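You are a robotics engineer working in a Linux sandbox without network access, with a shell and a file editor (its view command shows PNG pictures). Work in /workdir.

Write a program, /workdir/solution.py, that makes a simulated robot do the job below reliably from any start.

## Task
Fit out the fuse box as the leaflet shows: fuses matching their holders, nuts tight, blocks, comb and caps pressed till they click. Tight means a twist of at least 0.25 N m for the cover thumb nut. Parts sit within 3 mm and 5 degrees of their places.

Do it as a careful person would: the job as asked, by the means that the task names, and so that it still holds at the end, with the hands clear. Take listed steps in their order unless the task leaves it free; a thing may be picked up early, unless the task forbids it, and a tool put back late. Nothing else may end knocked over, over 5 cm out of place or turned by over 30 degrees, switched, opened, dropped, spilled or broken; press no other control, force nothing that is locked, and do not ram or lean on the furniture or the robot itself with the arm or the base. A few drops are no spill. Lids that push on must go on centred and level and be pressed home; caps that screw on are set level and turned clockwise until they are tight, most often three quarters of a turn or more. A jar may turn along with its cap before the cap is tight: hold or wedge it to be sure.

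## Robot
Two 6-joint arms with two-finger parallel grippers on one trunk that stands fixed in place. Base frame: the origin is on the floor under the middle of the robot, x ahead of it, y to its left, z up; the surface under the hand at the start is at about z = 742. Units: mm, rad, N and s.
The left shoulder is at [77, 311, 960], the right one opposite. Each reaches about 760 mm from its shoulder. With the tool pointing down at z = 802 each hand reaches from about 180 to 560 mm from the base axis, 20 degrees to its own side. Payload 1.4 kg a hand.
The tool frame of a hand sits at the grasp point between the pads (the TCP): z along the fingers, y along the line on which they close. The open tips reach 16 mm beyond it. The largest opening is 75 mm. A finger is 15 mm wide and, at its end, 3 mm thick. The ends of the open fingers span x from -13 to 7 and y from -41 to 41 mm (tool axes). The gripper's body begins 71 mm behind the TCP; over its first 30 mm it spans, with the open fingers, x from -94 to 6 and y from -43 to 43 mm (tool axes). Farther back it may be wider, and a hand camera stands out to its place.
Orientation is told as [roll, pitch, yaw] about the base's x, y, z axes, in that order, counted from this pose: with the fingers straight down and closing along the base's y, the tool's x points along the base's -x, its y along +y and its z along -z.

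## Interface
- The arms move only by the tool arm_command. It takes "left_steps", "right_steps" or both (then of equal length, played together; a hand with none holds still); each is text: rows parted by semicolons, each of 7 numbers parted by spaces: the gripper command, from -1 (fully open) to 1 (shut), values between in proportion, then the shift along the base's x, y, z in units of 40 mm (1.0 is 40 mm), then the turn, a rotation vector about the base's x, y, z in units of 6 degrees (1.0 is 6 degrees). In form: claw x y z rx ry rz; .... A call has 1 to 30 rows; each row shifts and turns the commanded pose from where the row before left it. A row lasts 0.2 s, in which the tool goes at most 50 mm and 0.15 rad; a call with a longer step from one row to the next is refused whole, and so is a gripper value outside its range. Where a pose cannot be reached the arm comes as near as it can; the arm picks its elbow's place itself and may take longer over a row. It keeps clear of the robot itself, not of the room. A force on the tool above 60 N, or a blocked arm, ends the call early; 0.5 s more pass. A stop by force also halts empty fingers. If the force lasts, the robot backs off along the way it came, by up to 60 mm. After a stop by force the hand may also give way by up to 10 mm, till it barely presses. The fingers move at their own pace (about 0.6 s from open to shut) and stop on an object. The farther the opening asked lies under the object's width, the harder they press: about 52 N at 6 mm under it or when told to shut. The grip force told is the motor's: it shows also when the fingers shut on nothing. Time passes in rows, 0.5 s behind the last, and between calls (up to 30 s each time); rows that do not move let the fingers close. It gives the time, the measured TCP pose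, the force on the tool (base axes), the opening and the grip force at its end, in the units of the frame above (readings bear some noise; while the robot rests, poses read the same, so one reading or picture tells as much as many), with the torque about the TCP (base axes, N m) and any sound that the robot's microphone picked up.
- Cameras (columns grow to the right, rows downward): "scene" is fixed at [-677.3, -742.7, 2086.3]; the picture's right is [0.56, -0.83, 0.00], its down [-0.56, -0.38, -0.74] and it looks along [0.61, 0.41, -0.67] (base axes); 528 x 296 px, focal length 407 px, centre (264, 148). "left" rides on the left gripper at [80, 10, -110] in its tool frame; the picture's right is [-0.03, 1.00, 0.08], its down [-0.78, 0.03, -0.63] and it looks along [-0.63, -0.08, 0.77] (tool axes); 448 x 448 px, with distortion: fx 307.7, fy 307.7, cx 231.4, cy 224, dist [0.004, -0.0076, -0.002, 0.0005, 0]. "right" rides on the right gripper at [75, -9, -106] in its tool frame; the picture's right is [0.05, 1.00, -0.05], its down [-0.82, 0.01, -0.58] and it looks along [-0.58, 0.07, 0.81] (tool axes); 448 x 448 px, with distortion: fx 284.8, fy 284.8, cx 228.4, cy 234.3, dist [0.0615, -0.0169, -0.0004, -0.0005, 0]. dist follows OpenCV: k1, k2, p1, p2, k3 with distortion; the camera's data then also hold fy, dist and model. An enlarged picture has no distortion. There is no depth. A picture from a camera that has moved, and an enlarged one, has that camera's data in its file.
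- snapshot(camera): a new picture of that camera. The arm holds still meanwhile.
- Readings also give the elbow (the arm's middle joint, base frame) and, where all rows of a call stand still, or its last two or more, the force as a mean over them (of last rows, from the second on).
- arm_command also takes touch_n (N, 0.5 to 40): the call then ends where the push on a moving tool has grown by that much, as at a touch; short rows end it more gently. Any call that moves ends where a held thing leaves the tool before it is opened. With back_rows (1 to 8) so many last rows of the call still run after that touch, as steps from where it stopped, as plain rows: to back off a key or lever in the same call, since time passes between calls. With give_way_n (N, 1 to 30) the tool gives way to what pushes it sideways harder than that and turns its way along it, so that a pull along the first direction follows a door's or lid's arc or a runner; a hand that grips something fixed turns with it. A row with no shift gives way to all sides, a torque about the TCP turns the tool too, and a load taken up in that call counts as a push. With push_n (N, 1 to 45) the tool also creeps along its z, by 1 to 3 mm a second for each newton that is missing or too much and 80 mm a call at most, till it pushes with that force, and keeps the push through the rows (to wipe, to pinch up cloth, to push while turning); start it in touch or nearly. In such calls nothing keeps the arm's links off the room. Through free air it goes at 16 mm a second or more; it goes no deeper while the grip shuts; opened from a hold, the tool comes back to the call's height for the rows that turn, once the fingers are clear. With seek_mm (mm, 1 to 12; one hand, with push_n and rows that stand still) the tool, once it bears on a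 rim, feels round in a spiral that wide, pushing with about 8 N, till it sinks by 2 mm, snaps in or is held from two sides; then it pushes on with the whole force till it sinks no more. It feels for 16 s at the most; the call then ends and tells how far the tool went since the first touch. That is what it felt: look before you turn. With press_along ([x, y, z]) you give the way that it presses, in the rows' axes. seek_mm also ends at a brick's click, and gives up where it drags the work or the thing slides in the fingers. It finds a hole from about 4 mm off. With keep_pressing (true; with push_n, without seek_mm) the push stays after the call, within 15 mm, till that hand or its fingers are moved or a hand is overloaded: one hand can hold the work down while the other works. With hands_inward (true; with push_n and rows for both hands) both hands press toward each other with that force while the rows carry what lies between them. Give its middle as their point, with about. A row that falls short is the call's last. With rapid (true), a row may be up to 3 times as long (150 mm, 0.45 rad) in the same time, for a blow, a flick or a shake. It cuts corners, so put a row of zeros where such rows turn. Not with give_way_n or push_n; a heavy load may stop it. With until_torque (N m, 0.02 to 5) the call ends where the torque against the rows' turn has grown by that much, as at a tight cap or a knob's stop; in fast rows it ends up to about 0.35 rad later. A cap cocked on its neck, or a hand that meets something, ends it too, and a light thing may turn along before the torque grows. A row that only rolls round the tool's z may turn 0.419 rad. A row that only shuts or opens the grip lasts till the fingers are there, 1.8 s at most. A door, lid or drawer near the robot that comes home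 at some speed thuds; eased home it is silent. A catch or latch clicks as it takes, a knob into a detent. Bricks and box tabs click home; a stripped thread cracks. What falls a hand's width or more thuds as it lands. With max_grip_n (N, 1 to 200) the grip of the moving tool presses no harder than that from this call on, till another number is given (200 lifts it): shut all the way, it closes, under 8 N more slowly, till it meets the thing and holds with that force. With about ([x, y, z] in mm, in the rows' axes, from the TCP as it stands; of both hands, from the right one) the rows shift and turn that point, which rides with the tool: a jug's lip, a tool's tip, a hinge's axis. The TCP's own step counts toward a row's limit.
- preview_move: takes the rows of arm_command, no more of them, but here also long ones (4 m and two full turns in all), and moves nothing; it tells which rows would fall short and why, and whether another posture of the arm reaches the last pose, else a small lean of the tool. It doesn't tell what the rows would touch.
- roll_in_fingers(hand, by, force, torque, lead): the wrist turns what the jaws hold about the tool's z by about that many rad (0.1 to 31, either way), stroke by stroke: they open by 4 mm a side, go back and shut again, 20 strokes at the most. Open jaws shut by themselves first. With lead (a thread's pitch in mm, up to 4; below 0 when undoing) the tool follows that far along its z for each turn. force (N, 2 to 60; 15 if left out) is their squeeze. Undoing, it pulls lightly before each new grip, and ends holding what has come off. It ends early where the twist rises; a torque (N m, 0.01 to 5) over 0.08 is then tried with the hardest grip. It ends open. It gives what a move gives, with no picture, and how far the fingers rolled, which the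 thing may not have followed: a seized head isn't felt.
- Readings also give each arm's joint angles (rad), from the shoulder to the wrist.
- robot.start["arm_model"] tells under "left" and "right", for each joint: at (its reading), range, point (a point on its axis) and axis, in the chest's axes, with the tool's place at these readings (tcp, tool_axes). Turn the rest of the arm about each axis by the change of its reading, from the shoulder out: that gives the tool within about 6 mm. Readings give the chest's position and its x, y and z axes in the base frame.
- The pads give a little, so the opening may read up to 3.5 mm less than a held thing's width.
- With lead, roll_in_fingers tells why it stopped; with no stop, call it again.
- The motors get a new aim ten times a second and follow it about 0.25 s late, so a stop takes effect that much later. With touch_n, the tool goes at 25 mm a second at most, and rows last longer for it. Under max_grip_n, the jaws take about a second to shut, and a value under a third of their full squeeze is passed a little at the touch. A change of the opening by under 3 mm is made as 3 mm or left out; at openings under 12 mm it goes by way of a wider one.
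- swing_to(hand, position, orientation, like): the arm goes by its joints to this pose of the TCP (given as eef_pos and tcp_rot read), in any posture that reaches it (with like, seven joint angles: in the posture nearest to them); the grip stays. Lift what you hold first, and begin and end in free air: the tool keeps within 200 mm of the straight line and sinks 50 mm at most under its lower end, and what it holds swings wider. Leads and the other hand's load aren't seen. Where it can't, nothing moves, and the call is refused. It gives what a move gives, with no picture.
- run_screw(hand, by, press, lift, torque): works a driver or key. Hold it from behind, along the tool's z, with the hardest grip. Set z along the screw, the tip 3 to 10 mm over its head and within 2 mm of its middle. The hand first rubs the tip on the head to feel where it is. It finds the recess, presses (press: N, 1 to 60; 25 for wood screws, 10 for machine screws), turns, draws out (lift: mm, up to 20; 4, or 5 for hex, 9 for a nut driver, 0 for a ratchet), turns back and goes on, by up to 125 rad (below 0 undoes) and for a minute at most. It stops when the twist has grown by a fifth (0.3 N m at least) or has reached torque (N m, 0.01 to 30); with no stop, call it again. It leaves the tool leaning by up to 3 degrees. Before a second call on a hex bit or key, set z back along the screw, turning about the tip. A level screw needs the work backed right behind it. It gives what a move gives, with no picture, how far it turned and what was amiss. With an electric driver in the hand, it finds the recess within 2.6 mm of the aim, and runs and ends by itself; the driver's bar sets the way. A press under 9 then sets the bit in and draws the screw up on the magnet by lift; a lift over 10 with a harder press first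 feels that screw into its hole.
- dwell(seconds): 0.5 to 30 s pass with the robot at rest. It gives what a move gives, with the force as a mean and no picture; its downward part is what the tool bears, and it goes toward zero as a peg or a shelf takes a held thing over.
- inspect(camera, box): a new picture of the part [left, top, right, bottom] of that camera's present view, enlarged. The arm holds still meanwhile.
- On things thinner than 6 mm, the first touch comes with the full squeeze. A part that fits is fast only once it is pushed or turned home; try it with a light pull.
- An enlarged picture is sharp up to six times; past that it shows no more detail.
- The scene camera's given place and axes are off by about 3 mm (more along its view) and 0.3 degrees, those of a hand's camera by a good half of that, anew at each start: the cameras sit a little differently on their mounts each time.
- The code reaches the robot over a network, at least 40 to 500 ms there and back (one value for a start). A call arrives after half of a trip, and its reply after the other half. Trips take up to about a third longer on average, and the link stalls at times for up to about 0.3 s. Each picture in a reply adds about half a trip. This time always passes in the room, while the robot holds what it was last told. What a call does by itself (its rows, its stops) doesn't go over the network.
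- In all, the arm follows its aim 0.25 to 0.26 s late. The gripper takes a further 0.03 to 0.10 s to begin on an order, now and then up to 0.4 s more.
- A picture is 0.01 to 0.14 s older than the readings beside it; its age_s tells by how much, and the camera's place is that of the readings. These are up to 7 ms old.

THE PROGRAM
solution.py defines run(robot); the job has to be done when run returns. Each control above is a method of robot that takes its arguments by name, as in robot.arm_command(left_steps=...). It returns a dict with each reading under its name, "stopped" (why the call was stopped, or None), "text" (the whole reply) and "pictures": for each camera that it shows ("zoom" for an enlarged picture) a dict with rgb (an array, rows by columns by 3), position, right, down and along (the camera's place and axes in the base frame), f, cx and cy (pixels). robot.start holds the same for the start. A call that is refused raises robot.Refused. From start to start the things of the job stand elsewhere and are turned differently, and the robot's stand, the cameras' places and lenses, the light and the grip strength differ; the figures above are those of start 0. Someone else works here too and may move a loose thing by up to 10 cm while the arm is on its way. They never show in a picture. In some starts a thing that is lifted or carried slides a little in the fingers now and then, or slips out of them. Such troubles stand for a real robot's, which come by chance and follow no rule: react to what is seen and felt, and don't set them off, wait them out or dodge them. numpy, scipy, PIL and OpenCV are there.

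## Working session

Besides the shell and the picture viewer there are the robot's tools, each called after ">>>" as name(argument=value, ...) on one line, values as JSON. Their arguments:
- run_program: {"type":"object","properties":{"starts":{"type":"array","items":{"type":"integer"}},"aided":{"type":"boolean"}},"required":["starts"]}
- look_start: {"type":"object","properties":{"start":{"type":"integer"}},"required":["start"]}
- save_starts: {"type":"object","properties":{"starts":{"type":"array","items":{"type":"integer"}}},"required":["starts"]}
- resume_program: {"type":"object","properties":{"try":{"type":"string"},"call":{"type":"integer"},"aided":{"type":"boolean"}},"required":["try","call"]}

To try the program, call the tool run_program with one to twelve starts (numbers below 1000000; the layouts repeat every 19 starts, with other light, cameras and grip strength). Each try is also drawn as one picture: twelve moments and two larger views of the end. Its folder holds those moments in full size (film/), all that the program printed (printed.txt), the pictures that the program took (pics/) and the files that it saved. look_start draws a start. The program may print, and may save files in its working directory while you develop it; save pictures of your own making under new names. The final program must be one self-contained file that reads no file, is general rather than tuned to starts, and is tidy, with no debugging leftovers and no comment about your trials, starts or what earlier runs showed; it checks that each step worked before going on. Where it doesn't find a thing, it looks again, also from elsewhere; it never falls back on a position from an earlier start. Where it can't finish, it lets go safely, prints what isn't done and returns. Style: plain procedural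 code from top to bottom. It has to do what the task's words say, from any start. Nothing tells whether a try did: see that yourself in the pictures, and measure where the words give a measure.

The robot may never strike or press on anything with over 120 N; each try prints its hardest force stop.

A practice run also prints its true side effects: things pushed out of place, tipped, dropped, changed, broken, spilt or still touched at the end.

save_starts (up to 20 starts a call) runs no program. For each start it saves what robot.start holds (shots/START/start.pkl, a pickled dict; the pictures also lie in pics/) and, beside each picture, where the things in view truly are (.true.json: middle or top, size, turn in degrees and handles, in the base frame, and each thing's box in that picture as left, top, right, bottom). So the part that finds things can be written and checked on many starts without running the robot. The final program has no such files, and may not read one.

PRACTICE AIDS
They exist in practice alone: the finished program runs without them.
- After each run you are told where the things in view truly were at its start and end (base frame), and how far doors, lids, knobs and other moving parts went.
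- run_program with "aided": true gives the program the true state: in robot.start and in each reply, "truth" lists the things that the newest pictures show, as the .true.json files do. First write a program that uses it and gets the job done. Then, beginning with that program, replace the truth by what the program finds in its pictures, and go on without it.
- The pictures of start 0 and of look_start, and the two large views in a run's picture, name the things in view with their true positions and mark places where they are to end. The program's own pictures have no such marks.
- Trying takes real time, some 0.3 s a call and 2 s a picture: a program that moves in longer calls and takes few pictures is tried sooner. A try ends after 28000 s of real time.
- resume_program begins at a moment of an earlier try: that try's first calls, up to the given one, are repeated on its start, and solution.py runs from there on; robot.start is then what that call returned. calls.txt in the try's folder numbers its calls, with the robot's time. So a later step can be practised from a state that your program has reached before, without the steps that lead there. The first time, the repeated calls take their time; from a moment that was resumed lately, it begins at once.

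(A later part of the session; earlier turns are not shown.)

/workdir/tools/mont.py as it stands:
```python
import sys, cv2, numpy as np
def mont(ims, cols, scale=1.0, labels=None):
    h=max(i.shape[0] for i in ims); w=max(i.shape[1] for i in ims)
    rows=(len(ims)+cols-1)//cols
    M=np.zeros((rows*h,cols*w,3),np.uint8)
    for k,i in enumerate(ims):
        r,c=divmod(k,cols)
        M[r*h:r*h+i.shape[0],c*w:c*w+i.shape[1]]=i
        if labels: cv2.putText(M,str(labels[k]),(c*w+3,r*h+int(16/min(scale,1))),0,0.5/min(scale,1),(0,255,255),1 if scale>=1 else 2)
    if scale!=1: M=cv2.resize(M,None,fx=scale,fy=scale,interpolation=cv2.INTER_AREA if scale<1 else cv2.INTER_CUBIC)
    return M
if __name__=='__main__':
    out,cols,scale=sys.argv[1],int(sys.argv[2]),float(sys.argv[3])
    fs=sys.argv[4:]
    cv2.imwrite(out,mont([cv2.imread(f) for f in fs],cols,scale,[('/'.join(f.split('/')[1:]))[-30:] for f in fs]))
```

```bash
cd /workdir && cat src/k_mount.py src/l_job.py
```

```text
# ---------------------------------------------------------------------------
# Seating a part, with the other hand's camera watching from the side
# ---------------------------------------------------------------------------
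CLICKING = ("isolator", "holder", "comb", "cap")
# A part that sinks to within this height of its seat under a light push has found its way in
ENTERED = {"isolator": 11, "holder": 11, "comb": 7, "cover": 3, "nut": 10, "fuse": 12, "cap": 10}
STROKE_STEP = 7.5 * DEG


def assembly(world):
    """The box and all that is seated in it, as the solids of one body. The cover has play, so it counts for less."""
    return solids_of(world.box) + [solid(apply(t.seat, s.corners), s.paint, s.trust * (0.3 if t.kind == "cover" else 1))
                                   for t in world.things if t.seat is not None for s in solids_of(t)]


def note_box(world, T):
    world.box.T = laid_flat(world, world.box, T)
    for thing in world.things:
        if thing.seat is not None:
            thing.T = world.box.T @ thing.seat


def find_box(world):
    """See where the box stands, though it may have been moved by a hand's width."""
    box, arm, solids = world.box, nearest_arm(world, centre_of(world.box)), assembly(world)
    moves = np.array(list(itertools.product(range(-120, 121, 12), range(-120, 121, 12), [0], range(-35, 36, 7))))
    poses, probes = box.T @ pose(rot(EZ, moves[:, 3] * DEG), moves[:, :3]), colour_probes("box", box.colour, box.size, 0)
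    for direction in ((-0.6, 0, 1), (-0.6, SIDE[arm.hand], 1), (-1.5, 0, 1)):
        look_from(world, arm, [centre_of(box)], direction, 360, box)
        look = with_tints([picture(world, arm)])
        guesses = [box.T, *poses[np.argsort(-colour_scores(look[0], probes, poses)[0])[:8]]]
        fits = [fit_edges(look, solids, T, bodies_of(world, box), (0.1, 0.1, 5, 15, 15, 0.5), (12, 6, 3, 2)) for T in guesses]
        best = max(fits, key=lambda fit: fit.support)
        log(box, 'found', best.support, difference(box.T, best.T)[2:] / (DEG, 1, 1, 1), draw=(look, solids, best.T))
        if best.support > 0.5:
            return note_box(world, best.T)
    raise Trouble("not found: box")


def watch(world, arm, thing, seat):
    """Bring the other hand's camera to where it sees the part and its seat from another side than this hand's does."""
    observer = other_arm(world, arm)
    outline = outline_points(thing)
    outline = outline[outline[:, 2] < 12]
    points = np.concatenate([apply(T, outline[::len(outline) // 12]) for T in (thing.T, world.box.T @ seat)])
    own = unit(true_camera(arm, arm.errors, arm.q)[:3, 3] - points.mean(0))

    def dislike(directions):
        return 1.5 * (unit(directions[:, :2]) @ unit(own[:2])) ** 2 + 4 * (directions[:, 2] - 0.55) ** 2

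    observer.opening = FULL_OPENING
    travel(world, observer, viewpoint(world, observer, points, dislike, 300 if thing.kind == "cover" else 220, thing))


def measure(world, arms, thing, spread):
    """The box's pose and the part's as the first arm has them. Each camera takes its bearings from the box."""
    fixed, solids, points = assembly(world), solids_of(thing), corners_at(thing, thing.T)
    views, boxes = [], []
    for arm in arms:
        wide = close_up(world, arm, corners_at(world.box, world.box.T))
        views.append(close_up(world, arm, [*points, *(points - 15 * EZ)], 20 if thing.kind in ROUND else 15))
        boxes.append(fit_edges([wide, views[-1]], fixed, world.box.T, [(solids, thing.T)], (0.3, 0.3, 0.8, 3, 3, 1.5), (5, 2.5, 1.2)))
        views[-1].camera = boxes[0].T @ inverse(boxes[-1].T) @ wide.camera
        views[-1].hiding = [(fixed, boxes[0].T)]  # dev
    part = fit_edges(views, solids, thing.T, [(fixed, boxes[0].T)], spread, (5, 2.5, 1.2, 0.8), tool_pose(arms[0]))
    log(thing, 'measure', *[b.support for b in boxes], *[difference(world.box.T, b.T)[2:] / (DEG, 1, 1, 1) for b in boxes], part.support, difference(thing.T, part.T) / (DEG, DEG, DEG, 1, 1, 1), draw=(views, solids, part.T))
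    if max(box.support for box in boxes) < 0.35:
        raise Trouble("the box is not where it was")
    note_box(world, max(boxes, key=lambda box: box.support * box.seen).T)
    return boxes[0].T, part


def line_up(world, arms, seat, height, tolerance, rounds):
    """Bring the held part this high over its seat, as seen. Returns the tool's pose with the part on the seat."""
    arm, thing = arms[0], arms[0].held
    for _ in range(rounds):
        box, part = measure(world, arms, thing, IN_HAND_SPREAD)
        arm.grasp = inverse(part.T) @ tool_pose(arm)
        T = box @ seat @ arm.grasp
        off = apply(part.T, corners_of(solids_of(thing))) - apply(box @ seat, corners_of(solids_of(thing)) + height * EZ)
        log(thing, 'off', difference(box @ seat, part.T) / (DEG, DEG, DEG, 1, 1, 1), world.settled[-1])
        if length(off * (1, 1, 0.3))[corners_of(solids_of(thing))[:, 2] < 12].max() < tolerance:
            break
        settle(world, arm, shift(height * box[:3, 2]) @ T, 0.7 * tolerance, 10, inverse(arm.grasp)[:3, 3])
    return T


def height_over(arm, T):
    return apply(tool_pose(arm), PAD_Z * EZ)[2] - apply(T, PAD_Z * EZ)[2]


def bear_down(world, arm, T, force):
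    steer(world, arm, [T], 0.2, force, still=2)


def lower(world, arm, T):
    """Lower the hand towards T till it bears lightly on something. Returns the height that is left."""
    for height in spaced(height_over(arm, T), 0, 5)[1:]:
        steer(world, arm, [shift(height * EZ) @ T], 0.06)
        if height_over(arm, T) > height + 2.5:
            bear_down(world, arm, shift(height * EZ) @ T, 3)
            if height_over(arm, T) > height + 2.5:
                break
    log(arm.held, 'lowered', (apply(tool_pose(arm), PAD_Z * EZ) - apply(T, PAD_Z * EZ)) @ world.box.T[:3, :3], arm.force)
    return height_over(arm, T)


def press(world, arm):
    """Push harder and harder till something clicks."""
    T = tool_pose(arm)
    for force in range(9, 52, 7):
        if not world.clicks:
            bear_down(world, arm, T, force)
            log(None, 'press', force, (tool_pose(arm)[:3, 3] - T[:3, 3]) @ world.box.T[:3, :3], arm.force, arm.gap)
    bear_down(world, arm, T, 2)


def press_with_fingertips(world, thing):
    spots = [(0, y, 0) for y in ((-15, 15) if thing.kind in BLOCKS else (0,))]
    arm, path = drag_path(world, thing, 1e-3 * EX, apply(thing.T, spots), 0)
    if arm is None:
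        raise Trouble(f"no finger can press the {name_of(thing)}")
    arm.opening = 0
    steer(world, arm, come_over(world, arm, path[0]))
    settle(world, arm, shift(2 * EZ) @ path[0], 0.8)
    bear_down(world, arm, path[0], 2)
    press(world, arm)
    withdraw(world, arm)
    set_opening(world, arm, FULL_OPENING)
    return arm


def longest_stroke(world, arm, nut):
    """The longest run of poses, clockwise and in the nut's frame, in which this arm can hold the nut."""
    grips = grips_of("nut", nut.size)
    poses = spin(EZ, -STROKE_STEP * np.arange(100)) @ grips.T[(grips.cost == 0) & (grips.T[:, 2, 2] < -0.7), None]
    q, room = joints_for(arm, nut.T @ poses)
    free = (room > 0.1) & (clearance(arm, q, grips.width[0] + 10, surroundings(world, nut)) > 0)
    runs = ndimage.find_objects(ndimage.label(free, np.outer((0, 1, 0), (1, 1, 1)))[0])
    return max((poses[run][0] for run in runs), key=lambda stroke: -stroke[:, 2, 2].sum(), default=[])


def tighten(world, nut, seat):
    """Run a nut down its stud with a grip that slips once it is down, then pull it tight with the hardest grip."""
    nut.T = world.box.T @ seat
    arm, stroke = max(((arm, longest_stroke(world, arm, nut)) for arm in world.arms), key=lambda option: len(option[1]))
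    if len(stroke) < 6:
        raise Trouble("no hand has room to turn the nut")
    log(nut, 'stroke', arm.hand, len(stroke) * STROKE_STEP / DEG, math.acos(-stroke[0, 2, 2]) / DEG)
    arm.opening, twists = 40, [0] * 10
    come_over(world, arm, nut.T @ stroke[0], 20)
    path = measure(world, [arm], nut, [1] * 6)[0] @ seat @ stroke
    settle(world, arm, shift(20 * EZ) @ path[0], 1.2)
    for turns in np.arange(0, 12, len(stroke) * STROKE_STEP / (2 * math.pi)):
        snug = turns > 8.5 or max(twists[-6:]) > 0.17
        settle(world, arm, path[0], 1.5, 3)
        set_opening(world, arm, 0, max_grip_n=200 if snug else 25)
        if arm.gap < 20:
            raise Trouble("the nut is not on its stud")
        for part in np.array_split(path, len(path) if snug else 3):
            steer(world, arm, part, 1, 3, still=2)
            twists.append(arm.torque[2])
            tight = snug and (twists[-1] > 0.46 or np.mean(twists[-10:]) > 0.24)
            if tight:
                break
        log(nut, 'twists', turns, 100 * np.array(twists[-(len(path) if snug else 3):]))
        steer(world, arm, [shift(EZ) @ tool_pose(arm)])
        let_go(world, arm, 10)
        if tight:
            withdraw(world, arm)
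            return arm
        steer(world, arm, path[::-1], 1)
    raise Trouble("the nut does not get tight")


def mount(world, arm, seat):
    thing, both = arm.held, [arm, other_arm(world, arm)]
    height = STRAIGHT[thing.kind] * world.size
    beside = shift({"holder": 4 * EX}.get(thing.kind, 0 * EX)) @ seat
    way = come_over(world, arm, world.box.T @ beside @ arm.grasp, height)
    box, part = measure(world, both[:1], thing, IN_HAND_SPREAD)
    arm.grasp = inverse(part.T) @ tool_pose(arm)
    steer(world, arm, way_up(world, arm, box @ beside @ arm.grasp, height + 4)[:0:-1])
    watch(world, arm, thing, seat)
    world.clicks = 0
    for _ in range(5):
        T = line_up(world, both, seat, height, 0.65 if thing.kind in ROUND else 1.1, 3)
        if lower(world, arm, T) < ENTERED[thing.kind] * world.size:
            break
        line_up(world, both, seat, height, 1000, 1)  # dev
        steer(world, arm, [shift(height * EZ) @ T])
    else:
        raise Trouble(f"the {name_of(thing)} does not go in")
    if thing.kind in CLICKING:
        press(world, arm)
    let_go(world, arm, 4 if thing.kind == "comb" else 7)
    thing.T = world.box.T @ seat @ shift(5 * (thing.kind == "nut") * EZ)
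    withdraw(world, arm)
    secure(world, arm, thing, seat)


def check_seat(world, arm, thing, seat, most_height):
    """See with both cameras that a part stands square on its seat, and no higher over it than this."""
    watch(world, arm, thing, seat)
    box, part = measure(world, [arm, other_arm(world, arm)], thing, [3] * 6)
    off = difference(box @ seat, part.T)
    log(thing, 'SEATED?', world.clicks, part.support, off / (DEG, DEG, DEG, 1, 1, 1))
    thing.T = part.T if part.support > 0.35 else None
    if thing.T is None or length(off[3:5]) > 2.7 or off[5] > most_height or part.T[:3, 2] @ box[:3, 2] < math.cos(5 * DEG):
        raise Trouble(f"the {name_of(thing)} is not on its seat")


def secure(world, arm, thing, seat):
    """Make sure that a part which was let go on its seat is there and fast."""
    if thing.kind == "nut" or thing.kind in CLICKING and not world.clicks:
        check_seat(world, arm, thing, seat, ENTERED[thing.kind])
        arm = tighten(world, thing, seat) if thing.kind == "nut" else press_with_fingertips(world, thing)
    check_seat(world, arm, thing, seat, 2.5)
    if thing.kind in CLICKING and not world.clicks:
        raise Trouble(f"the {name_of(thing)} did not click")
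    thing.seat = seat
    note_box(world, world.box.T)


# ---------------------------------------------------------------------------
# The job
# ---------------------------------------------------------------------------
WORK_X = 490


def steps_of(world):
    """The parts in the leaflet's order, each with its seat."""
    def parts(kind):
        return sorted((t for t in world.things if t.kind == kind), key=lambda t: (*world.box.colour, None).index(t.colour))

    slots = (1, 2, 3, 4)
    places = {"isolator": (0,), "holder": slots, "comb": (0,), "cover": (0,), "nut": (-1, 1), "fuse": slots, "cap": slots}
    return [(thing, seat_of(world, thing, place)) for kind in places for thing, place in zip(parts(kind), places[kind])]


def loose_parts(world):
    """The parts that lie about, the nearest first."""
    return sorted((t for t, _ in steps_of(world) if t.seat is None and t.T is not None), key=lambda t: t.T[0, 3])


def next_leg(world, thing, seat):
    grips = grips_of(thing.kind, thing.size)
    if pick_costs(world, thing, grips)[1].min() == np.inf:
        return leg_aside(world, thing, slanted_grips(world, thing))
    return leg_aside(world, thing, grips) if seat is None else leg_to_seat(world, thing, seat)


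def draw_nearer(world, thing):
    """Slide a part that no grip reaches to where one does, or at least towards there."""
    maps, grips, outline = surroundings(world, thing), grips_of(thing.kind, thing.size), apply(thing.T, outline_points(thing))
    moves = np.concatenate([rot(EZ, np.arange(0, 360, 15) * DEG) @ (far * EX) for far in range(30, 181, 30)])
    moves = moves[headroom(maps[EASY], outline + 3 * EZ + np.linspace(moves / 12, moves, 12)[:, :, None]).min(0) > 0]
    picks = grip_costs(world, thing, shift([0 * EX, *moves]) @ thing.T, grips, maps)[1:].min((1, 2))
    reach = np.min([length(centre_of(thing) + moves - arm_base(hand)) for hand in HANDS], 0)
    for move in moves[np.argsort(np.minimum(picks, 5) + reach / 30 + length(moves) / 50)[:12]]:
        depth = ((centre_of(thing) - outline) @ unit(move)).max()
        points = [(*(centre_of(thing) - back * unit(move))[:2], world.table_z + 4) for back in spaced(0, depth + 10, 5)]
        arm, path = drag_path(world, thing, move, points, 0)
        if arm:
            log(thing, 'DRAG', move, arm.hand, path[0, :3, 2], apply(path[0], 14 * EZ) - centre_of(thing))
            drag(world, arm, path, 0, 3)
            thing.T = shift(move) @ thing.T
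            return look_again(world, thing)
    raise Trouble(f"no hand reaches the {name_of(thing)}")


def look_again(world, thing):
    near, thing.T = centre_of(thing), None
    search(world, near)


def free_up(world, thing):
    """Take away a part that is in the hand's way, or else slide the thing itself."""
    others = {t.number: t for t in loose_parts(world) if t is not thing}
    leg = next_leg(Record(**{**vars(world), "things": [t for t in world.things if t.number not in others]}), thing, None)
    q = joints_for(leg.arm, leg.start @ leg.grip)[0]
    for other in others.values() if leg.cost < np.inf else ():
        if clearance(leg.arm, q, leg.width + 7, height_maps(0, [(solids_of(other), other.T)])) < 0:
            if next_leg(world, other, None).cost < np.inf:
                return deliver(world, other, None)
    draw_nearer(world, thing)


def deliver(world, thing, seat):
    """Bring a part to its seat or, without one, to a handy place."""
    for _ in range(15):
        checkpoint(world)  # dev
        if thing.T is None:
            search(world, thing.last_seen)
        thing.last_seen = centre_of(thing)
        leg = next_leg(world, thing, seat)
        log(thing, 'LEG', leg.arm.hand, leg.cost, 'table' if leg.end is not None else 'hand' if leg.taken else 'seat', math.acos(min(1, -(leg.start @ leg.grip)[2, 2])) / DEG, leg.width, thing.last_seen[:2])
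        if leg.cost == np.inf:
            free_up(world, thing)
        elif not pick_up(world, thing, leg):
            continue
        elif leg.end is None:
            if leg.taken:
                hand_over(world, leg.arm, leg.taken)
            return mount(world, other_arm(world, leg.arm) if leg.taken else leg.arm, leg.seat)
        else:
            put_down(world, leg.arm, leg.end)
            if seat is None:
                return
    raise Trouble(f"the {name_of(thing)} could not be brought to its seat")


def slide_box(world, goal):
    """Draw the box nearer by its front wall, or push it back by its board, till it stands level with the goal."""
    box = world.box
    for _ in range(4):
        way = apply(inverse(box.T), goal)[1]
        if abs(way) < 15:
            return
        points = apply(box.T, box.size * (spaced((0, -51, 28), (0, -33, 28), 4) if way < 0 else np.array([(0, -98, 7)])))
        arm, path = drag_path(world, box, (way + 4 * np.sign(way)) * box.T[:3, 1], points, FULL_OPENING)
        log(box, 'SLIDE', way, arm and (arm.hand, path[0, :3, 2]))
        if arm is None:
            break
        drag(world, arm, path, FULL_OPENING, 0)
        note_box(world, box.T @ shift(way * EY))
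        find_box(world)
    raise Trouble("the box could not be slid to its place")


def make_room(world, home):
    """Draw the box to where the hands reach all its seats, and fetch the parts that it will bar once it is built up."""
    pull = max(home[0, 3] - WORK_X, 0) / home[0, 1]
    half = world.size * np.array([125, 90]) + 12
    world.reserved = [([cuboid(half[0], (-half[1] - pull, half[1]), (0, 100), "black")], home)]
    lane = height_maps(0, world.reserved)[TIGHT]
    for thing in loose_parts(world):
        if pull > 15 and headroom(lane, apply(thing.T, outline_points(thing))) < 0 and apply(inverse(home), centre_of(thing))[1] < 0:
            deliver(world, thing, None)
    slide_box(world, apply(home, -pull * EY))
    built = [(solids_of(thing), world.box.T @ seat) for thing, seat in steps_of(world)]
    for thing in loose_parts(world):
        if pick_costs(world, thing, grips_of(thing.kind, thing.size), built)[1].min() == np.inf:
            deliver(world, thing, None)


def fit_part(world, thing, seat):
    if thing.T is not None and length(difference(world.box.T @ seat, thing.T)[3:]) < 12:
        arm = nearest_arm(world, centre_of(thing))
        look_from(world, arm, corners_at(thing, thing.T), (-0.6, SIDE[arm.hand], 1), 220, thing)
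        with suppress(Trouble):
            return secure(world, arm, thing, seat)
    deliver(world, thing, seat)


def clear_hand(world, arm):
    """Bring a hand up and back from wherever it was stopped, and put down what it still holds."""
    take_in(world, world.robot.dwell(seconds=1))
    if arm.held and arm.gap < 2.5:
        arm.held.T, arm.held = None, None
    steer(world, arm, [tool_pose(arm)])
    if not arm.held:
        let_go(world, arm, 6)
    withdraw(world, arm, 30)
    if arm.held:
        grips, maps = grip_table([(arm.grasp, arm.gap, 0)]), surroundings(world, arm.held, world.reserved)
        rests = [arm.rest, *resting_poses(arm.held.kind, solids_of(arm.held))]
        places, puts = stations(world, arm.held, rests, grips, maps, HANDY_PLACES)
        put_down(world, arm, places[puts[:, HANDS.index(arm.hand), 0].argmin()])


def clear_hands(world):
    for step, arm in itertools.product((clear_hand, park), sorted(world.arms, key=lambda arm: bool(arm.held))):
        with suppress(Trouble, world.robot.Refused):
            step(world, arm)


def persist(world, step, *arguments):
    """Try a step till it works; after trouble the hands come clear and look at the box anew."""
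    for _ in range(5):
        try:
            return step(world, *arguments)
        except (Trouble, world.robot.Refused) as trouble:
            log_trouble(trouble)
            print("Trying again:", trouble)
            clear_hands(world)
            find_box(world)
    step(world, *arguments)


def do_job(world):
    home = world.home = getattr(world, "home", world.box.T)
    if not any(t.seat is not None for t in world.things):
        persist(world, make_room, home)
    for thing, seat in steps_of(world):
        if thing.seat is None:
            persist(world, fit_part, thing, seat)
    checkpoint(world)  # dev
    if length(world.box.T[:3, 3] - home[:3, 3]) > 30:
        persist(world, slide_box, home[:3, 3])
    clear_hands(world)
```

```bash
cd /workdir && cat tools/lg.sh; cat tools/sv.py tools/dev.py tools/lib.py tools/ed.py; ls tools
```

```text
#!/bin/bash
# lg.sh RUN FROM TO [regex]
cat /workdir/runs/$1*/log.txt | awk -v a=${2:-0} -v b=${3:-99999} '($1+0>=a && $1+0<=b) || ($1+0==0 && b==99999)' | grep -E "${4:-.}" | grep -v '^    ' | cut -c1-150
from lib import *
import time,pickle,os
MIX=float(os.environ.get('MIX',0))
STARTS=(1,2,3,4,5,6,7,8,9,29,11,12)
def truth_of(L):
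    out=[]
    for e in L:
        t=e[3].get('truth',[]); t=t['things'] if isinstance(t,dict) else t
        for a in t:
            old=[b for b in out if b['name']==a['name'] and (np.linalg.norm(np.subtract(a['centre'],b['centre']))<10 or not('cap' in a['name'] or 'nut' in a['name']))]
            for b in old: out.remove(b)
            out.append(a)
    return out
def survey_views(s):
    L=load(f'/workdir/runs/008_start{s}'); r=L[0][3]
    arms={h:Record(hand=h,errors=np.zeros(39),mount=inverse(read_pose(r,h))@campose(r['pictures'][h])) for h in HANDS}
    views=[]
    for n,name,kw,r in L:
        if 'left_eef_pos' in r: last=r
        if name=='inspect':
            p=r['pictures']['zoom']; a=arms[kw['camera']]; C=campose(p)
            views.append(Record(image=cv2.GaussianBlur(p['rgb'],(0,0),.7),f=p['f'],centre=np.array([p['cx'],p['cy']])-.5,camera=C,arm=a,q=(1-MIX)*arm_joints(a.hand,C@inverse(a.mount))[0]+MIX*read_joints(last,a.hand),riders=[(gripper_shape(75),inverse(a.mount))]))
    for a in arms.values():
        px=np.concatenate([v.image[::4,::4].reshape(-1,3) for v in views if v.arm is a]); px=px[px.max(1)<245]; px=px[px.min(1)>np.percentile(px.min(1),92)]
        a.gains=1/np.median(px/px.mean(1,keepdims=True),0).astype(np.float32)
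    for v in views: v.tints=tint_map(v)
    return arms,views,truth_of(L)
PAL=np.array([(70,50,40),(255,255,255),(130,130,140),(0,0,0),(0,0,255),(255,0,0),(0,200,0),(255,255,0),(255,120,0),(220,170,120),(90,0,90)],np.uint8)[:,::-1]
def bgr(v): return np.ascontiguousarray(v.image[:,:,::-1].clip(0,255).astype(np.uint8))
def draw(view,bodies,z=1):
    im=cv2.resize(bgr(view),None,fx=z,fy=z,interpolation=cv2.INTER_CUBIC); B=[(s,inverse(view.camera)@T) for s,T in bodies]
    for i,(s,T) in enumerate(B):
        e=edge_samples(view,s,T,B[:i]+B[i+1:]+view.riders,3)
        for u in e.at: cv2.circle(im,tuple(((u+.5)*z-.5).round().astype(int)),0 if z<2 else 1,(255,0,255),-1)
    return im
NAME={'box':'fuse box base','cover':'fuse box cover','rack':'fuse rack','isolator':'isolator block','holder':'{} fuse holder','fuse':'{} cartridge fuse','comb':'busbar comb','cap':'fuse cap','nut':'cover thumb nut','leaflet':'leaflet'}
def err(t,tr):
    c=[np.array(a['centre']) for a in tr if a['name']==NAME[t.kind].format(t.colour)]
    if t.T is None: return np.full(3,999.)
    return min((centre_of(t)-a for a in c),key=length,default=np.full(3,np.nan))
def surveyed(d,tints=False):
    w,looks=pickle.load(open(d+'/survey.pkl','rb'))
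    for v in itertools.chain(*looks):
        v.image=cv2.imdecode(v.image,1)
        if tints: v.tints=tint_map(v)
    return w,looks
def stage1(d):
    """world and looks after the first calibration (cached)"""
    import lib; from dev import Replay
    f=d+'/stage1.pkl'
    if not os.path.exists(f):
        class Stop(Exception): pass
        def stop(world,views,thorough): raise Stop(views)
        old=lib.find_in,lib.look_from; lib.find_in=stop; lib.look_from=lambda w,*a,**k:take_in(w,w.robot.arm_command()); w=new_world(Replay(d)); LOG[0]=open(os.devnull,'w')
        try: survey(w)
        except Stop as e: views=e.args[0]
        lib.find_in,lib.look_from=old; w.robot=None; LOG[0]=_sys.stdout
        for v in views: v.image=cv2.imencode('.jpg',v.image,[cv2.IMWRITE_JPEG_QUALITY,98,cv2.IMWRITE_JPEG_SAMPLING_FACTOR,cv2.IMWRITE_JPEG_SAMPLING_FACTOR_444])[1]; v.tints=None
        pickle.dump((w,views),open(f,'wb'))
    w,views=pickle.load(open(f,'rb'))
    for v in views: v.image=cv2.imdecode(v.image,1)
    return w,with_tints(views)
import sys as _sys
def aligned(w,tr):
    """errors of the things after the best rigid match to the truth"""
    th=[t for t in w.things if t.T is not None and t.kind not in('leaflet','rack') and length(err(t,tr))<35]; A=np.array([centre_of(t) for t in th]); B=A-[err(t,tr) for t in th]
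    R=Rotation.align_vectors(B-B.mean(0),A-A.mean(0))[0]; return th,R.apply(A-A.mean(0))-(B-B.mean(0)),pose(R.as_matrix(),B.mean(0))@shift(-A.mean(0))
import pickle, numpy as np, cv2, time
class Rec:
    """dev wrapper that logs every call"""
    def __init__(s, robot, name='log.pkl'):
        s.r=robot; s.start=robot.start; s.Refused=robot.Refused; s.f=open(name,'wb'); s.n=0
        s.put('start',{},robot.start)
    def put(s,name,kw,rep):
        d=dict(rep) if isinstance(rep,dict) else {'refused':str(rep)}
        if 'pictures' in d: d['pictures']={k:{a:(b if a!='rgb' else cv2.imencode('.jpg',b[:,:,::-1],[cv2.IMWRITE_JPEG_QUALITY,97,cv2.IMWRITE_JPEG_SAMPLING_FACTOR,cv2.IMWRITE_JPEG_SAMPLING_FACTOR_444])[1]) for a,b in v.items()} for k,v in d['pictures'].items()}
        d['wall']=time.time(); d['cpu']=time.process_time()
        pickle.dump((s.n,name,kw,d),s.f); s.f.flush()
    def __getattr__(s,name):
        fn=getattr(s.r,name)
        def call(**kw):
            s.n+=1
            try: rep=fn(**kw)
            except s.r.Refused as e:
                s.put(name,kw,e); raise
            s.put(name,kw,rep); return rep
        return call
def rundir(run):
    import glob,os
    return run if isinstance(run,str) and os.path.isdir(run) else glob.glob(f'/workdir/runs/{int(run):03d}_*')[0]
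def decode(v):
    if v['rgb'].ndim!=3: v['rgb']=cv2.imdecode(v['rgb'],1)[:,:,::-1].copy()
    return v
def load(run, pics=True):
    out=[]
    with open(rundir(run)+'/log.pkl','rb') as f:
        while True:
            try: e=pickle.load(f)
            except (EOFError,pickle.UnpicklingError): break
            if pics:
                for k,v in e[3].get('pictures',{}).items(): decode(v)
            out.append(e)
    return out
class Replay:
    """feeds logged replies back: arm calls return the last reading before the next picture"""
    class Refused(Exception): pass
    def __init__(s,run,first=0): s.L=load(run,False); s.start=s.L[0][3]; s.k=first
    def inspect(s,**kw):
        s.k+=1
        while s.L[s.k][1]!='inspect': s.k+=1
        assert s.L[s.k][2]['camera']==kw['camera']
        return {'pictures':{'zoom':decode(dict(s.L[s.k][3]['pictures']['zoom']))}}
    def arm_command(s,**kw):
        k=s.k+1
        while k<len(s.L) and s.L[k][1]!='inspect': k+=1
        while 'left_eef_pos' not in s.L[k-1][3]: k-=1
        return s.L[k-1][3]
import glob as _g, sys as _s
_s.path[:0]=['/workdir/tools']
for _f in sorted(_g.glob('/workdir/src/*.py')): exec(compile(open(_f).read(),_f,'exec'))
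from dev import load, decode, rundir
from mont import mont
np.set_printoptions(precision=2,suppress=True,linewidth=170)
def campose(p):
    u,_,vt=np.linalg.svd(np.stack([p['right'],p['down'],p['along']],1)); return pose(u@vt,p['position'])
import time as _time
def _fmt(x):
    if isinstance(x,(float,np.floating)): return f'{x:.2f}'.replace('0.','.',1) if abs(x)<1 else f'{x:.1f}'
    if isinstance(x,np.ndarray): return '['+' '.join(f'{v:.0f}' if abs(v)>30 else f'{v:.1f}' for v in x.ravel())+']'
    return str(x)
PICS=[None]
def log(thing,*a,draw=None):
    tag=''
    if draw is not None and PICS[0] is not None:
        views,solids,T=draw; ims=[]
        for v in views:
            im=np.ascontiguousarray(v.image[:,:,::-1]); C=inverse(v.camera); e=edge_samples(v,solids,C@T,v.riders+[(s,C@P) for s,P in getattr(v,'hiding',[])],6)
            for u in e.at: im[int(round(u[1])),int(round(u[0]))]=(255,0,255)
            ims.append(im)
        PICS[0]+=1; tag=f'#{PICS[0]}'; cv2.imwrite(f'f{PICS[0]:03d}.jpg',np.hstack(ims),[cv2.IMWRITE_JPEG_QUALITY,92,cv2.IMWRITE_JPEG_SAMPLING_FACTOR,cv2.IMWRITE_JPEG_SAMPLING_FACTOR_444])
    print(getattr(ROBOT[0],'n',''), '' if thing is None else (thing.colour[0] if isinstance(thing.colour,str) else '')+thing.kind[:4],*map(_fmt,a),tag,file=LOG[0],flush=True)
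LOG=[_s.stdout]; ROBOT=[None]
def log_reply(r):
    ex=[k for k in r['text'].split('\n') if k.strip() and not k.startswith(('left_','right_','chest','time')) and 'joints allow' not in k]
    if ex: log(None,'>>',*ex)
def checkpoint(w):
    import pickle
    w.n=w.robot.n; pickle.dump(Record(**{**vars(w),'robot':None}),open(f'ck{w.n}.pkl','wb'))
NT=[0]
def log_trouble(e):
    NT[0]+=1
    if NT[0]>7: raise SystemExit('too many troubles')
    import traceback
    log(None,'TROUBLE',e,'@',*[f.name for f in traceback.extract_tb(e.__traceback__)[1:]])
import glob
def sub(f,a,b):
    f=glob.glob(f'/workdir/src/{f}*')[0] if '/' not in f else f
    s=open(f).read(); assert s.count(a)==1,(f,a,s.count(a)); open(f,'w').write(s.replace(a,b))
def redef(name,text):
    """replace top-level function name (with decorators) by text"""
    import ast
    for f in glob.glob('/workdir/src/*.py'):
        s=open(f).read(); L=s.split('\n')
        for n in ast.parse(s).body:
            if isinstance(n,ast.FunctionDef) and n.name==name:
                a=min([n.lineno]+[d.lineno for d in n.decorator_list])-1
                new=text.strip('\n').split('\n') if text.strip() else []
                open(f,'w').write('\n'.join(L[:a]+new+L[n.end_lineno+(0 if new else 2):])); return
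    raise KeyError(name)
__pycache__
ba.py
dev.py
dev_solution.py
dry.py
ed.py
ex.py
kin1.py
lg.sh
lib.py
mkw.py
mont.py
off.py
plan_view.py
pshapes.py
survey0.py
sv.py
t_cal.py
t_find.py
t_lag.py
t_seat.py
x1.py
```

```bash
cd /workdir && tools/lg.sh 035_start200 0 400 'LEG|SEAT|>>|lower|TROU|SLIDE|DRAG|found|closed|twists|dragged|Trouble' | cut -c1-220 | head -50
```

```text
183 comb LEG left 6.4 table 18.0 7 [671 290] 
193 comb closed .00 7 [0.2 0.1 -0.2 1.3 -2.9 -4.8] 
193  TROUBLE the fingers closed to 0.0 mm, not on the comb @ make_room deliver pick_up close_on 
205 box found .68 [-0.1 0.7 0.1 0.0] #19
205 comb LEG left 6.5 table 18.0 7 [675 293] 
214 comb closed 4.8 7 [0.3 0.3 -0.1 0.1 -2.8 -0.7] 
226 isol LEG left 3.4 table 35.0 41.3 [330 397] 
233 isol closed 40.6 41.3 [-0.2 0.0 0.0 -0.5 0.4 0.1] 
250 isol LEG left .74 seat 15.0 41.3 [349 60] 
257 isol closed 40.6 41.3 [0.2 -0.3 -0.2 0.6 0.0 1.1] 
292 isol lowered [-0.0 -0.6 0.6] [-3.4 2.5 0.5] 
299  >> left hand out of reach, approached as far as the arm can: row 2 (row 2: the arm would meet the other arm; short by 8.0 mm and 0.017 rad) 
300  TROUBLE the arm did not get there @ fit_part deliver mount press bear_down steer play 
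302  >> right hand out of reach, approached as far as the arm can: row 1 (row 1: the arm would meet the other arm; short by 4.0 mm and 0.0 rad) 
308  >> stops so far: 1 stopped in row 26 (left hand): the arm was blocked; the commanded pose is now the measured one 
309  >> stops so far: 1 
310  >> stops so far: 1 
311  >> stops so far: 1 
312  >> stops so far: 1 
313 box found .14 [0.4 -108 -122 -0.0] #34
314  >> stops so far: 1 
315  >> stops so far: 1 
316 box found .09 [0.3 3.0 -7.7 0.0] #35
317  >> stops so far: 1 
318  >> stops so far: 1 
319 box found .12 [1.0 -2.1 4.5 0.0] #36
lib.Trouble: the arm did not get there
lib.Trouble: not found: box
```

```bash
cd /workdir && tools/lg.sh 035_start199 0 4000 'LEG|SEAT|>>|lower|TROU|SLIDE|DRAG|found|closed|twists|dragged|Trouble' | grep -v 'so far: [0-9]* $' | cut -c1-200 | head -120
```

```text
185 isol LEG left 2.1 table .00 46.1 [372 162] 
194 isol closed 46.0 46.1 [0.0 -0.0 0.1 0.2 0.0 0.6] 
206 rhold LEG left 2.1 table 5.0 46.1 [405 -4.3] 
219 rhold closed 46.0 46.1 [0.1 0.1 0.1 0.2 -0.0 0.3] 
230 cap LEG right .08 table .00 19.7 [420 -94] 
238 cap closed 18.7 19.7 [-0.2 0.1 0.1 0.6 0.7 0.1] 
249 box SLIDE -93.2 ('left', array([ 0.34,  0.01, -0.94])) 
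257  dragged [-5.6 1.2 -5.6] [-0.7 1.2 1.3] 
258  dragged [5.8 -2.5 4.4] [0.7 0.3 -0.3] 
258  dragged [5.8 -2.5 4.4] [0.7 0.3 -0.3] 
262 box found .77 [5.4 -1.8 62 0.1] #30
262 box SLIDE -61.5 ('left', array([ 0.17,  0.02, -0.98])) 
267  dragged [-39 0.8 -11.2] [6.8 -0.4 1.2] 
268  dragged [-24.1 5.0 -14.3] [8.3 1.0 5.6] 
269  dragged [-17.4 6.3 -14.1] [10.2 2.5 7.1] 
274 box found .75 [2.9 1.1 26.1 0.3] #31
274 box SLIDE -25.7 ('left', array([ 0.09,  0.01, -1.  ])) 
279  dragged [-22.5 -1.3 -1.4] [6.0 -0.6 1.4] 
280  dragged [-12.9 2.3 -6.0] [8.5 -1.3 2.4] 
281  dragged [-8.1 2.8 -7.3] [6.6 0.4 3.4] 
286 box found .77 [1.7 -0.1 10.0 0.1] #32
286 nut LEG left inf table 62.0 30 [743 -63] 
286 nut DRAG [-87 -23.3 0.0] right [0.7 0.4 -0.6] [0.0 -0.0 14.4] 
298  dragged [8.0 6.0 16.6] [2.7 0.9 0.5] 
298  dragged [8.0 6.0 16.6] [2.7 0.9 0.5] 
298  dragged [8.0 6.0 16.6] [2.7 0.9 0.5] 
306 nut LEG left inf table 62.0 30 [737 -67] 
306 nut DRAG [-42 -42 0.0] right [0.7 0.4 -0.6] [0.0 0.0 13.4] 
312  dragged [4.0 -2.4 9.3] [3.0 3.2 0.9] 
312  dragged [4.0 -2.4 9.3] [3.0 3.2 0.9] 
312  dragged [4.0 -2.4 9.3] [3.0 3.2 0.9] 
320 nut LEG left inf table 62.0 30 [737 -63] 
320 nut DRAG [-78 -45 0.0] right [0.7 0.4 -0.6] [7.9 4.5 13.4] 
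327  dragged [-3.5 -1.5 3.0] [2.1 0.9 1.8] 
327  dragged [-3.5 -1.5 3.0] [2.1 0.9 1.8] 
327  dragged [-3.5 -1.5 3.0] [2.1 0.9 1.8] 
335 nut LEG right .95 table 40.0 25.8 [668 -105] 
345 nut closed 25.0 25.8 [-0.1 -0.6 0.2 -2.9 -0.6 -0.5] 
356 comb LEG left 8.1 table 46.0 8 [769 304] 
364 comb closed 5.5 8 [-0.4 -0.5 0.3 -3.5 2.2 -0.1] 
367  >> stopped in row 1 (left hand): the held thing left the tool; the commanded pose is now the measured one 
368  TROUBLE stopped in row 1 (left hand): the held thing left the tool; the commanded pose is now the measured one @ make_room deliver put_down come_
380 box found .78 [-0.5 1.1 -1.8 -0.0] #42
380 isol LEG left 4.3 table .00 46.1 [261 380] 
390 isol closed 46.0 46.1 [0.0 -0.2 -0.1 -0.6 -0.4 -0.8] 
404 isol LEG right 2.8 table 45.0 46.1 [340 231] 
415 isol closed 46.0 46.1 [-0.1 0.1 -0.1 0.9 0.1 1.0] 
432 isol LEG left .18 seat 5.0 46.1 [302 -3.5] 
443 isol closed 46.0 46.1 [0.1 0.0 0.1 -0.7 -0.0 1.0] 
471 isol lowered [0.8 -0.1 0.6] [3.3 -2.1 0.9] 
475  >> heard: snap 
483 isol SEATED? 1 .70 [-0.1 -0.2 0.2 0.6 -0.0 -0.1] 
483 bhold LEG left 4.5 table .00 46.1 [385 379] 
483  TROUBLE the right arm has no clear way @ fit_part deliver pick_up come_over park travel 
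495 box found .76 [-0.0 2.2 0.5 -0.3] #57
495 bhold LEG left 4.5 table .00 46.1 [385 379] 
507 bhold closed 45.6 46.1 [-0.1 -0.1 0.0 -0.2 -0.0 0.0] 
519 bhold LEG right 2.9 table 45.0 46.1 [305 -0.7] 
532 bhold closed 46.0 46.1 [-0.2 0.2 0.1 1.2 1.1 1.1] 
548 bhold LEG left .36 seat 10.0 46.1 [303 0.5] 
560 bhold closed 46.0 46.1 [0.1 0.1 0.0 0.4 -0.5 0.1] 
587 bhold lowered [0.2 -0.7 3.5] [-0.9 0.4 1.5] 
589  >> heard: snap 
597 bhold SEATED? 1 .75 [-0.2 0.1 -0.2 -0.4 -0.2 -0.3] 
597 rhold LEG left 3.4 table 30.0 46.1 [301 511] 
597  TROUBLE the right arm has no clear way @ fit_part deliver pick_up come_over park travel 
609 box found .78 [-0.0 1.4 -0.7 -0.1] #72
609 rhold LEG left 3.4 table 30.0 46.1 [301 511] 
622 rhold closed 46.0 46.1 [0.0 0.1 0.1 -0.5 -0.3 0.8] 
637 rhold LEG right .67 seat 15.0 46.1 [410 -286] 
648 rhold closed 45.6 46.1 [-0.0 0.1 0.0 0.1 -0.3 1.0] 
692 rhold lowered [0.3 -0.4 3.4] [-4.5 -2.5 2.6] 
694  >> heard: snap 
702 rhold SEATED? 1 .89 [0.5 -0.1 0.2 -0.2 -0.3 -0.2] 
702 ghold LEG left 4.7 table 5.0 46.1 [484 241] 
713 ghold closed 46.0 46.1 [0.0 0.1 0.1 1.2 -0.1 2.1] 
727 ghold LEG right 3.1 table 45.0 46.1 [299 -0.7] 
741 ghold closed 46.0 46.1 [-0.2 -0.1 0.1 0.7 1.8 0.8] 
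755 ghold LEG right .51 seat 10.0 46.1 [410 -280] 
765 ghold closed 45.6 46.1 [0.1 -0.2 -0.1 -0.1 -0.3 -1.0] 
786  TROUBLE that is out of the right arm's reach @ fit_part deliver mount line_up settle steer 
808 box found .77 [-0.4 3.6 -2.7 -0.5] #99
808 ghold LEG right .43 seat 10.0 46.1 [270 -320] 
820 ghold closed 46.0 46.1 [0.1 0.1 -0.1 0.7 -0.2 0.7] 
850  TROUBLE that is out of the right arm's reach @ fit_part deliver mount line_up settle steer 
875 box found .76 [-0.3 3.3 -2.6 -0.4] #108
875 ghold LEG right .44 seat 10.0 46.1 [270 -319] 
887 ghold closed 46.0 46.1 [-0.2 -0.3 0.2 -0.3 -0.2 -0.2] 
933 ghold lowered [0.1 1.0 10.9] [-2.9 -1.4 2.2] 
948 ghold SEATED? 0 .43 [0.1 -2.7 -3.0 2.0 0.5 -0.4] 
964  >> stops so far: 1 stopped in row 6 (left hand): the arm was blocked (hand on something outside); the commanded pose is now the measured one 
965  TROUBLE stopped in row 6 (left hand): the arm was blocked (hand on something outside); the commanded pose is now the measured one @ fit_part deli
977 box found .74 [0.3 -0.6 0.9 -0.4] #116
984 ghold SEATED? 0 .68 [-0.1 0.0 0.2 2.0 -0.5 -0.0] 
1002  >> stops so far: 2 stopped in row 6 (left hand): the arm was blocked (hand on something outside); the commanded pose is now the measured one 
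1003 ghold LEG right .54 seat 10.5 46.1 [506 -5.9] 
1015 ghold closed 46.0 46.1 [0.7 0.1 -0.1 0.3 -2.5 0.8] 
1025  TROUBLE the box is not where it was @ fit_part deliver mount measure 
1051 box found .79 [-0.5 9.6 -7.5 -0.4] #123
1051 ghold LEG right .27 seat 5.0 46.1 [270 -320] 
1064 ghold closed 46.0 46.1 [-0.1 0.1 -0.0 0.0 0.3 1.5] 
1092 ghold lowered [0.9 0.6 3.4] [3.0 1.2 3.2] 
1102 ghold SEATED? 1 .80 [0.8 -1.0 0.1 0.6 0.1 -0.2] 
1102 yhold LEG left 4.6 table 20.0 46.1 [531 552] 
1121 yhold closed 46.0 46.1 [-0.3 0.5 0.2 2.3 2.5 -0.5] 
1137 yhold LEG right 2.8 table 45.0 46.1 [291 -1.4] 
1149 yhold closed 46.0 46.1 [-0.3 0.1 0.0 1.3 1.2 1.0] 
1164 yhold LEG right .26 seat 5.0 46.1 [410 -279] 
1174 yhold closed 45.6 46.1 [0.1 0.1 -0.1 0.2 -0.5 -0.8] 
1205 yhold lowered [0.4 1.7 3.2] [-3.5 -1.6 2.5] 
1215 yhold SEATED? 1 .72 [0.7 0.3 0.3 -0.3 1.4 -0.3] 
1223 comb LEG left inf table 56.4 27 [773 325] 
1223 comb DRAG [-15.0 -26.0 0.0] left [0.7 -0.2 -0.6] [13.7 23.6 0.6] 
1233  dragged [-5.2 -14.8 3.7] [4.4 1.8 2.8] 
1234  dragged [1.8 5.8 3.3] [4.3 1.6 1.8] 
1234  dragged [1.8 5.8 3.3] [4.3 1.6 1.8] 
1243 comb LEG left 7.5 table 42.3 8 [764 298] 
1258  >> stops so far: 3 stopped in row 2 (left hand): the arm was blocked (hand on something outside); the commanded pose is now the measured one 
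lib.Trouble: stopped in row 2 (left hand): the arm was blocked (hand on something outside); the commanded pose is now the measured one
```

```bash
cd /workdir && tools/lg.sh 035_start201 0 4000 'LEG|SEAT|>>|lower|TROU|SLIDE|DRAG|found|closed|twists|dragged|Trouble' | grep -v 'so far: [0-9]* $' | cut -c1-200 | head -70
```

```text
185 comb LEG left 6.2 table 15.0 7 [606 335] 
194 comb closed 4.8 7 [-0.7 0.2 0.0 -0.6 2.8 -3.2] 
208 yhold LEG left 6.1 table 42.3 31 [646 4.4] 
217 yhold closed 31.4 31 [-0.2 0.1 -0.1 1.1 0.0 2.0] 
230 isol LEG right 3.3 table 45.0 41.5 [283 278] 
241 isol closed 40.6 41.5 [0.1 0.1 -0.0 0.9 0.1 0.7] 
256 isol LEG left .68 seat 15.0 41.5 [312 19.5] 
269 isol closed 40.6 41.5 [-0.0 0.3 0.1 1.9 -0.7 1.7] 
310 isol lowered [0.8 -0.7 1.7] [7.0 -3.7 2.9] 
312  >> heard: snap 
320 isol SEATED? 1 .68 [0.4 0.1 0.2 0.2 0.1 0.0] 
320 bhold LEG left 4.5 table 45.0 41.5 [508 501] 
331 bhold closed 40.6 41.5 [0.2 -0.0 -0.3 -0.0 -1.9 -0.5] 
342 bhold LEG left 1.1 seat 20.0 41.5 [296 284] 
353 bhold closed 40.9 41.5 [-0.2 0.3 0.1 -0.2 0.1 0.0] 
403 bhold lowered [-0.0 -1.1 2.6] [2.8 -1.9 3.4] 
405  >> heard: snap 
413 bhold SEATED? 1 .84 [-0.6 0.7 -0.3 0.0 -0.6 -0.4] 
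413 rhold LEG left 4.6 table .00 41.5 [276 418] 
413  TROUBLE the right arm has no clear way @ fit_part deliver pick_up come_over park travel 
421  >> right hand out of reach, approached as far as the arm can: row 4 (row 4: the arm would meet the other arm; short by 8.0 mm and 0.0 rad) 
426 box found .70 [-0.0 -0.6 -0.5 -0.2] #49
426 rhold LEG left 4.6 table .00 41.5 [276 418] 
435 rhold closed 40.9 41.5 [-0.0 0.1 -0.0 0.2 0.2 0.5] 
448 rhold LEG left 3.1 table 35.0 41.5 [301 281] 
454 rhold closed 40.9 41.5 [0.0 0.3 -0.2 0.1 1.5 0.2] 
466 rhold LEG right .44 seat 5.0 41.5 [312 18.4] 
478 rhold closed 40.9 41.5 [0.1 0.1 0.1 -0.4 -0.6 2.1] 
506 rhold lowered [0.5 -1.5 3.4] [-3.8 -1.4 2.5] 
508  >> heard: snap 
516 rhold SEATED? 1 .90 [0.5 -0.1 0.2 -0.2 -0.3 -0.3] 
516 ghold LEG left 3.1 table 45.0 41.5 [357 162] 
524 ghold closed 40.9 41.5 [-0.1 -0.0 -0.2 1.2 0.3 0.8] 
536 ghold LEG right .34 seat .00 41.5 [312 19.6] 
548 ghold closed 40.9 41.5 [-0.0 0.1 0.2 -0.3 -0.5 1.2] 
572 ghold lowered [1.2 -0.2 2.1] [2.0 0.4 5.0] 
574  >> heard: snap 
582 ghold SEATED? 1 .82 [0.7 -0.5 0.4 0.1 0.2 -0.2] 
582 yhold LEG left 4.7 table 10.0 41.5 [331 560] 
594 yhold closed 40.6 41.5 [-0.1 0.1 0.0 0.1 -0.3 -0.2] 
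597  >> heard: thud stopped in row 8 (left hand): the held thing left the tool; the commanded pose is now the measured one 
598  TROUBLE stopped in row 8 (left hand): the held thing left the tool; the commanded pose is now the measured one @ fit_part deliver put_down come_o
610 box found .71 [-0.0 0.2 -1.0 -0.6] #76
617 yhold LEG left 3.0 table 35.0 41.5 [413 555] 
624 yhold closed 40.9 41.5 [-0.2 0.1 -0.2 -0.4 0.4 0.1] 
641 yhold LEG right .36 seat 10.0 41.5 [308 16.2] 
652 yhold closed 40.9 41.5 [-0.0 0.2 0.1 -0.0 -0.5 0.6] 
705 yhold lowered [-0.5 -0.7 8.5] [-4.4 -3.6 1.5] 
721 yhold SEATED? 0 .65 [5.8 2.7 0.3 -1.1 -1.4 2.7] 
721  TROUBLE the yellow holder is not on its seat @ fit_part deliver mount secure check_seat 
725  >> left hand out of reach, approached as far as the arm can: row 4 (row 4: the arm would meet the other arm; short by 5.0 mm and 0.0 rad) the lef
726  >> the left forearm leant on something, up to 5 N 
727  >> the left forearm leant on something, up to 5 N 
728  >> the left forearm leant on something, up to 5 N 
730  >> right hand out of reach, approached as far as the arm can: row 1 (row 1: the arm would meet the other arm; short by 6.0 mm and 0.017 rad) 
736 box found .70 [-0.3 -0.3 -2.8 -0.2] #89
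742 yhold SEATED? 0 .72 [6.2 2.7 -0.0 -0.8 -1.2 3.1] 
742 yhold LEG left inf table 64.1 59 [505 -68] 
742  TROUBLE no hand reaches the yellow holder @ fit_part deliver free_up draw_nearer 
754 box found .70 [-0.0 -1.0 -1.2 -0.5] #91
760 yhold SEATED? 0 .72 [6.0 2.5 -0.0 -0.7 -1.3 3.1] 
760 yhold LEG left inf table 64.1 59 [505 -68] 
760  TROUBLE no hand reaches the yellow holder @ fit_part deliver free_up draw_nearer 
772 box found .70 [-0.1 -1.4 -1.2 -0.4] #93
778 yhold SEATED? 0 .73 [6.1 2.5 -0.0 -0.7 -1.3 3.0] 
778 yhold LEG left inf table 64.1 59 [505 -68] 
778  TROUBLE no hand reaches the yellow holder @ fit_part deliver free_up draw_nearer 
790 box found .70 [0.0 -1.9 -1.4 -0.5] #95
796 yhold SEATED? 0 .72 [6.1 2.5 -0.0 -0.7 -1.3 3.1] 
796 yhold LEG left inf table 64.1 59 [505 -68] 
```

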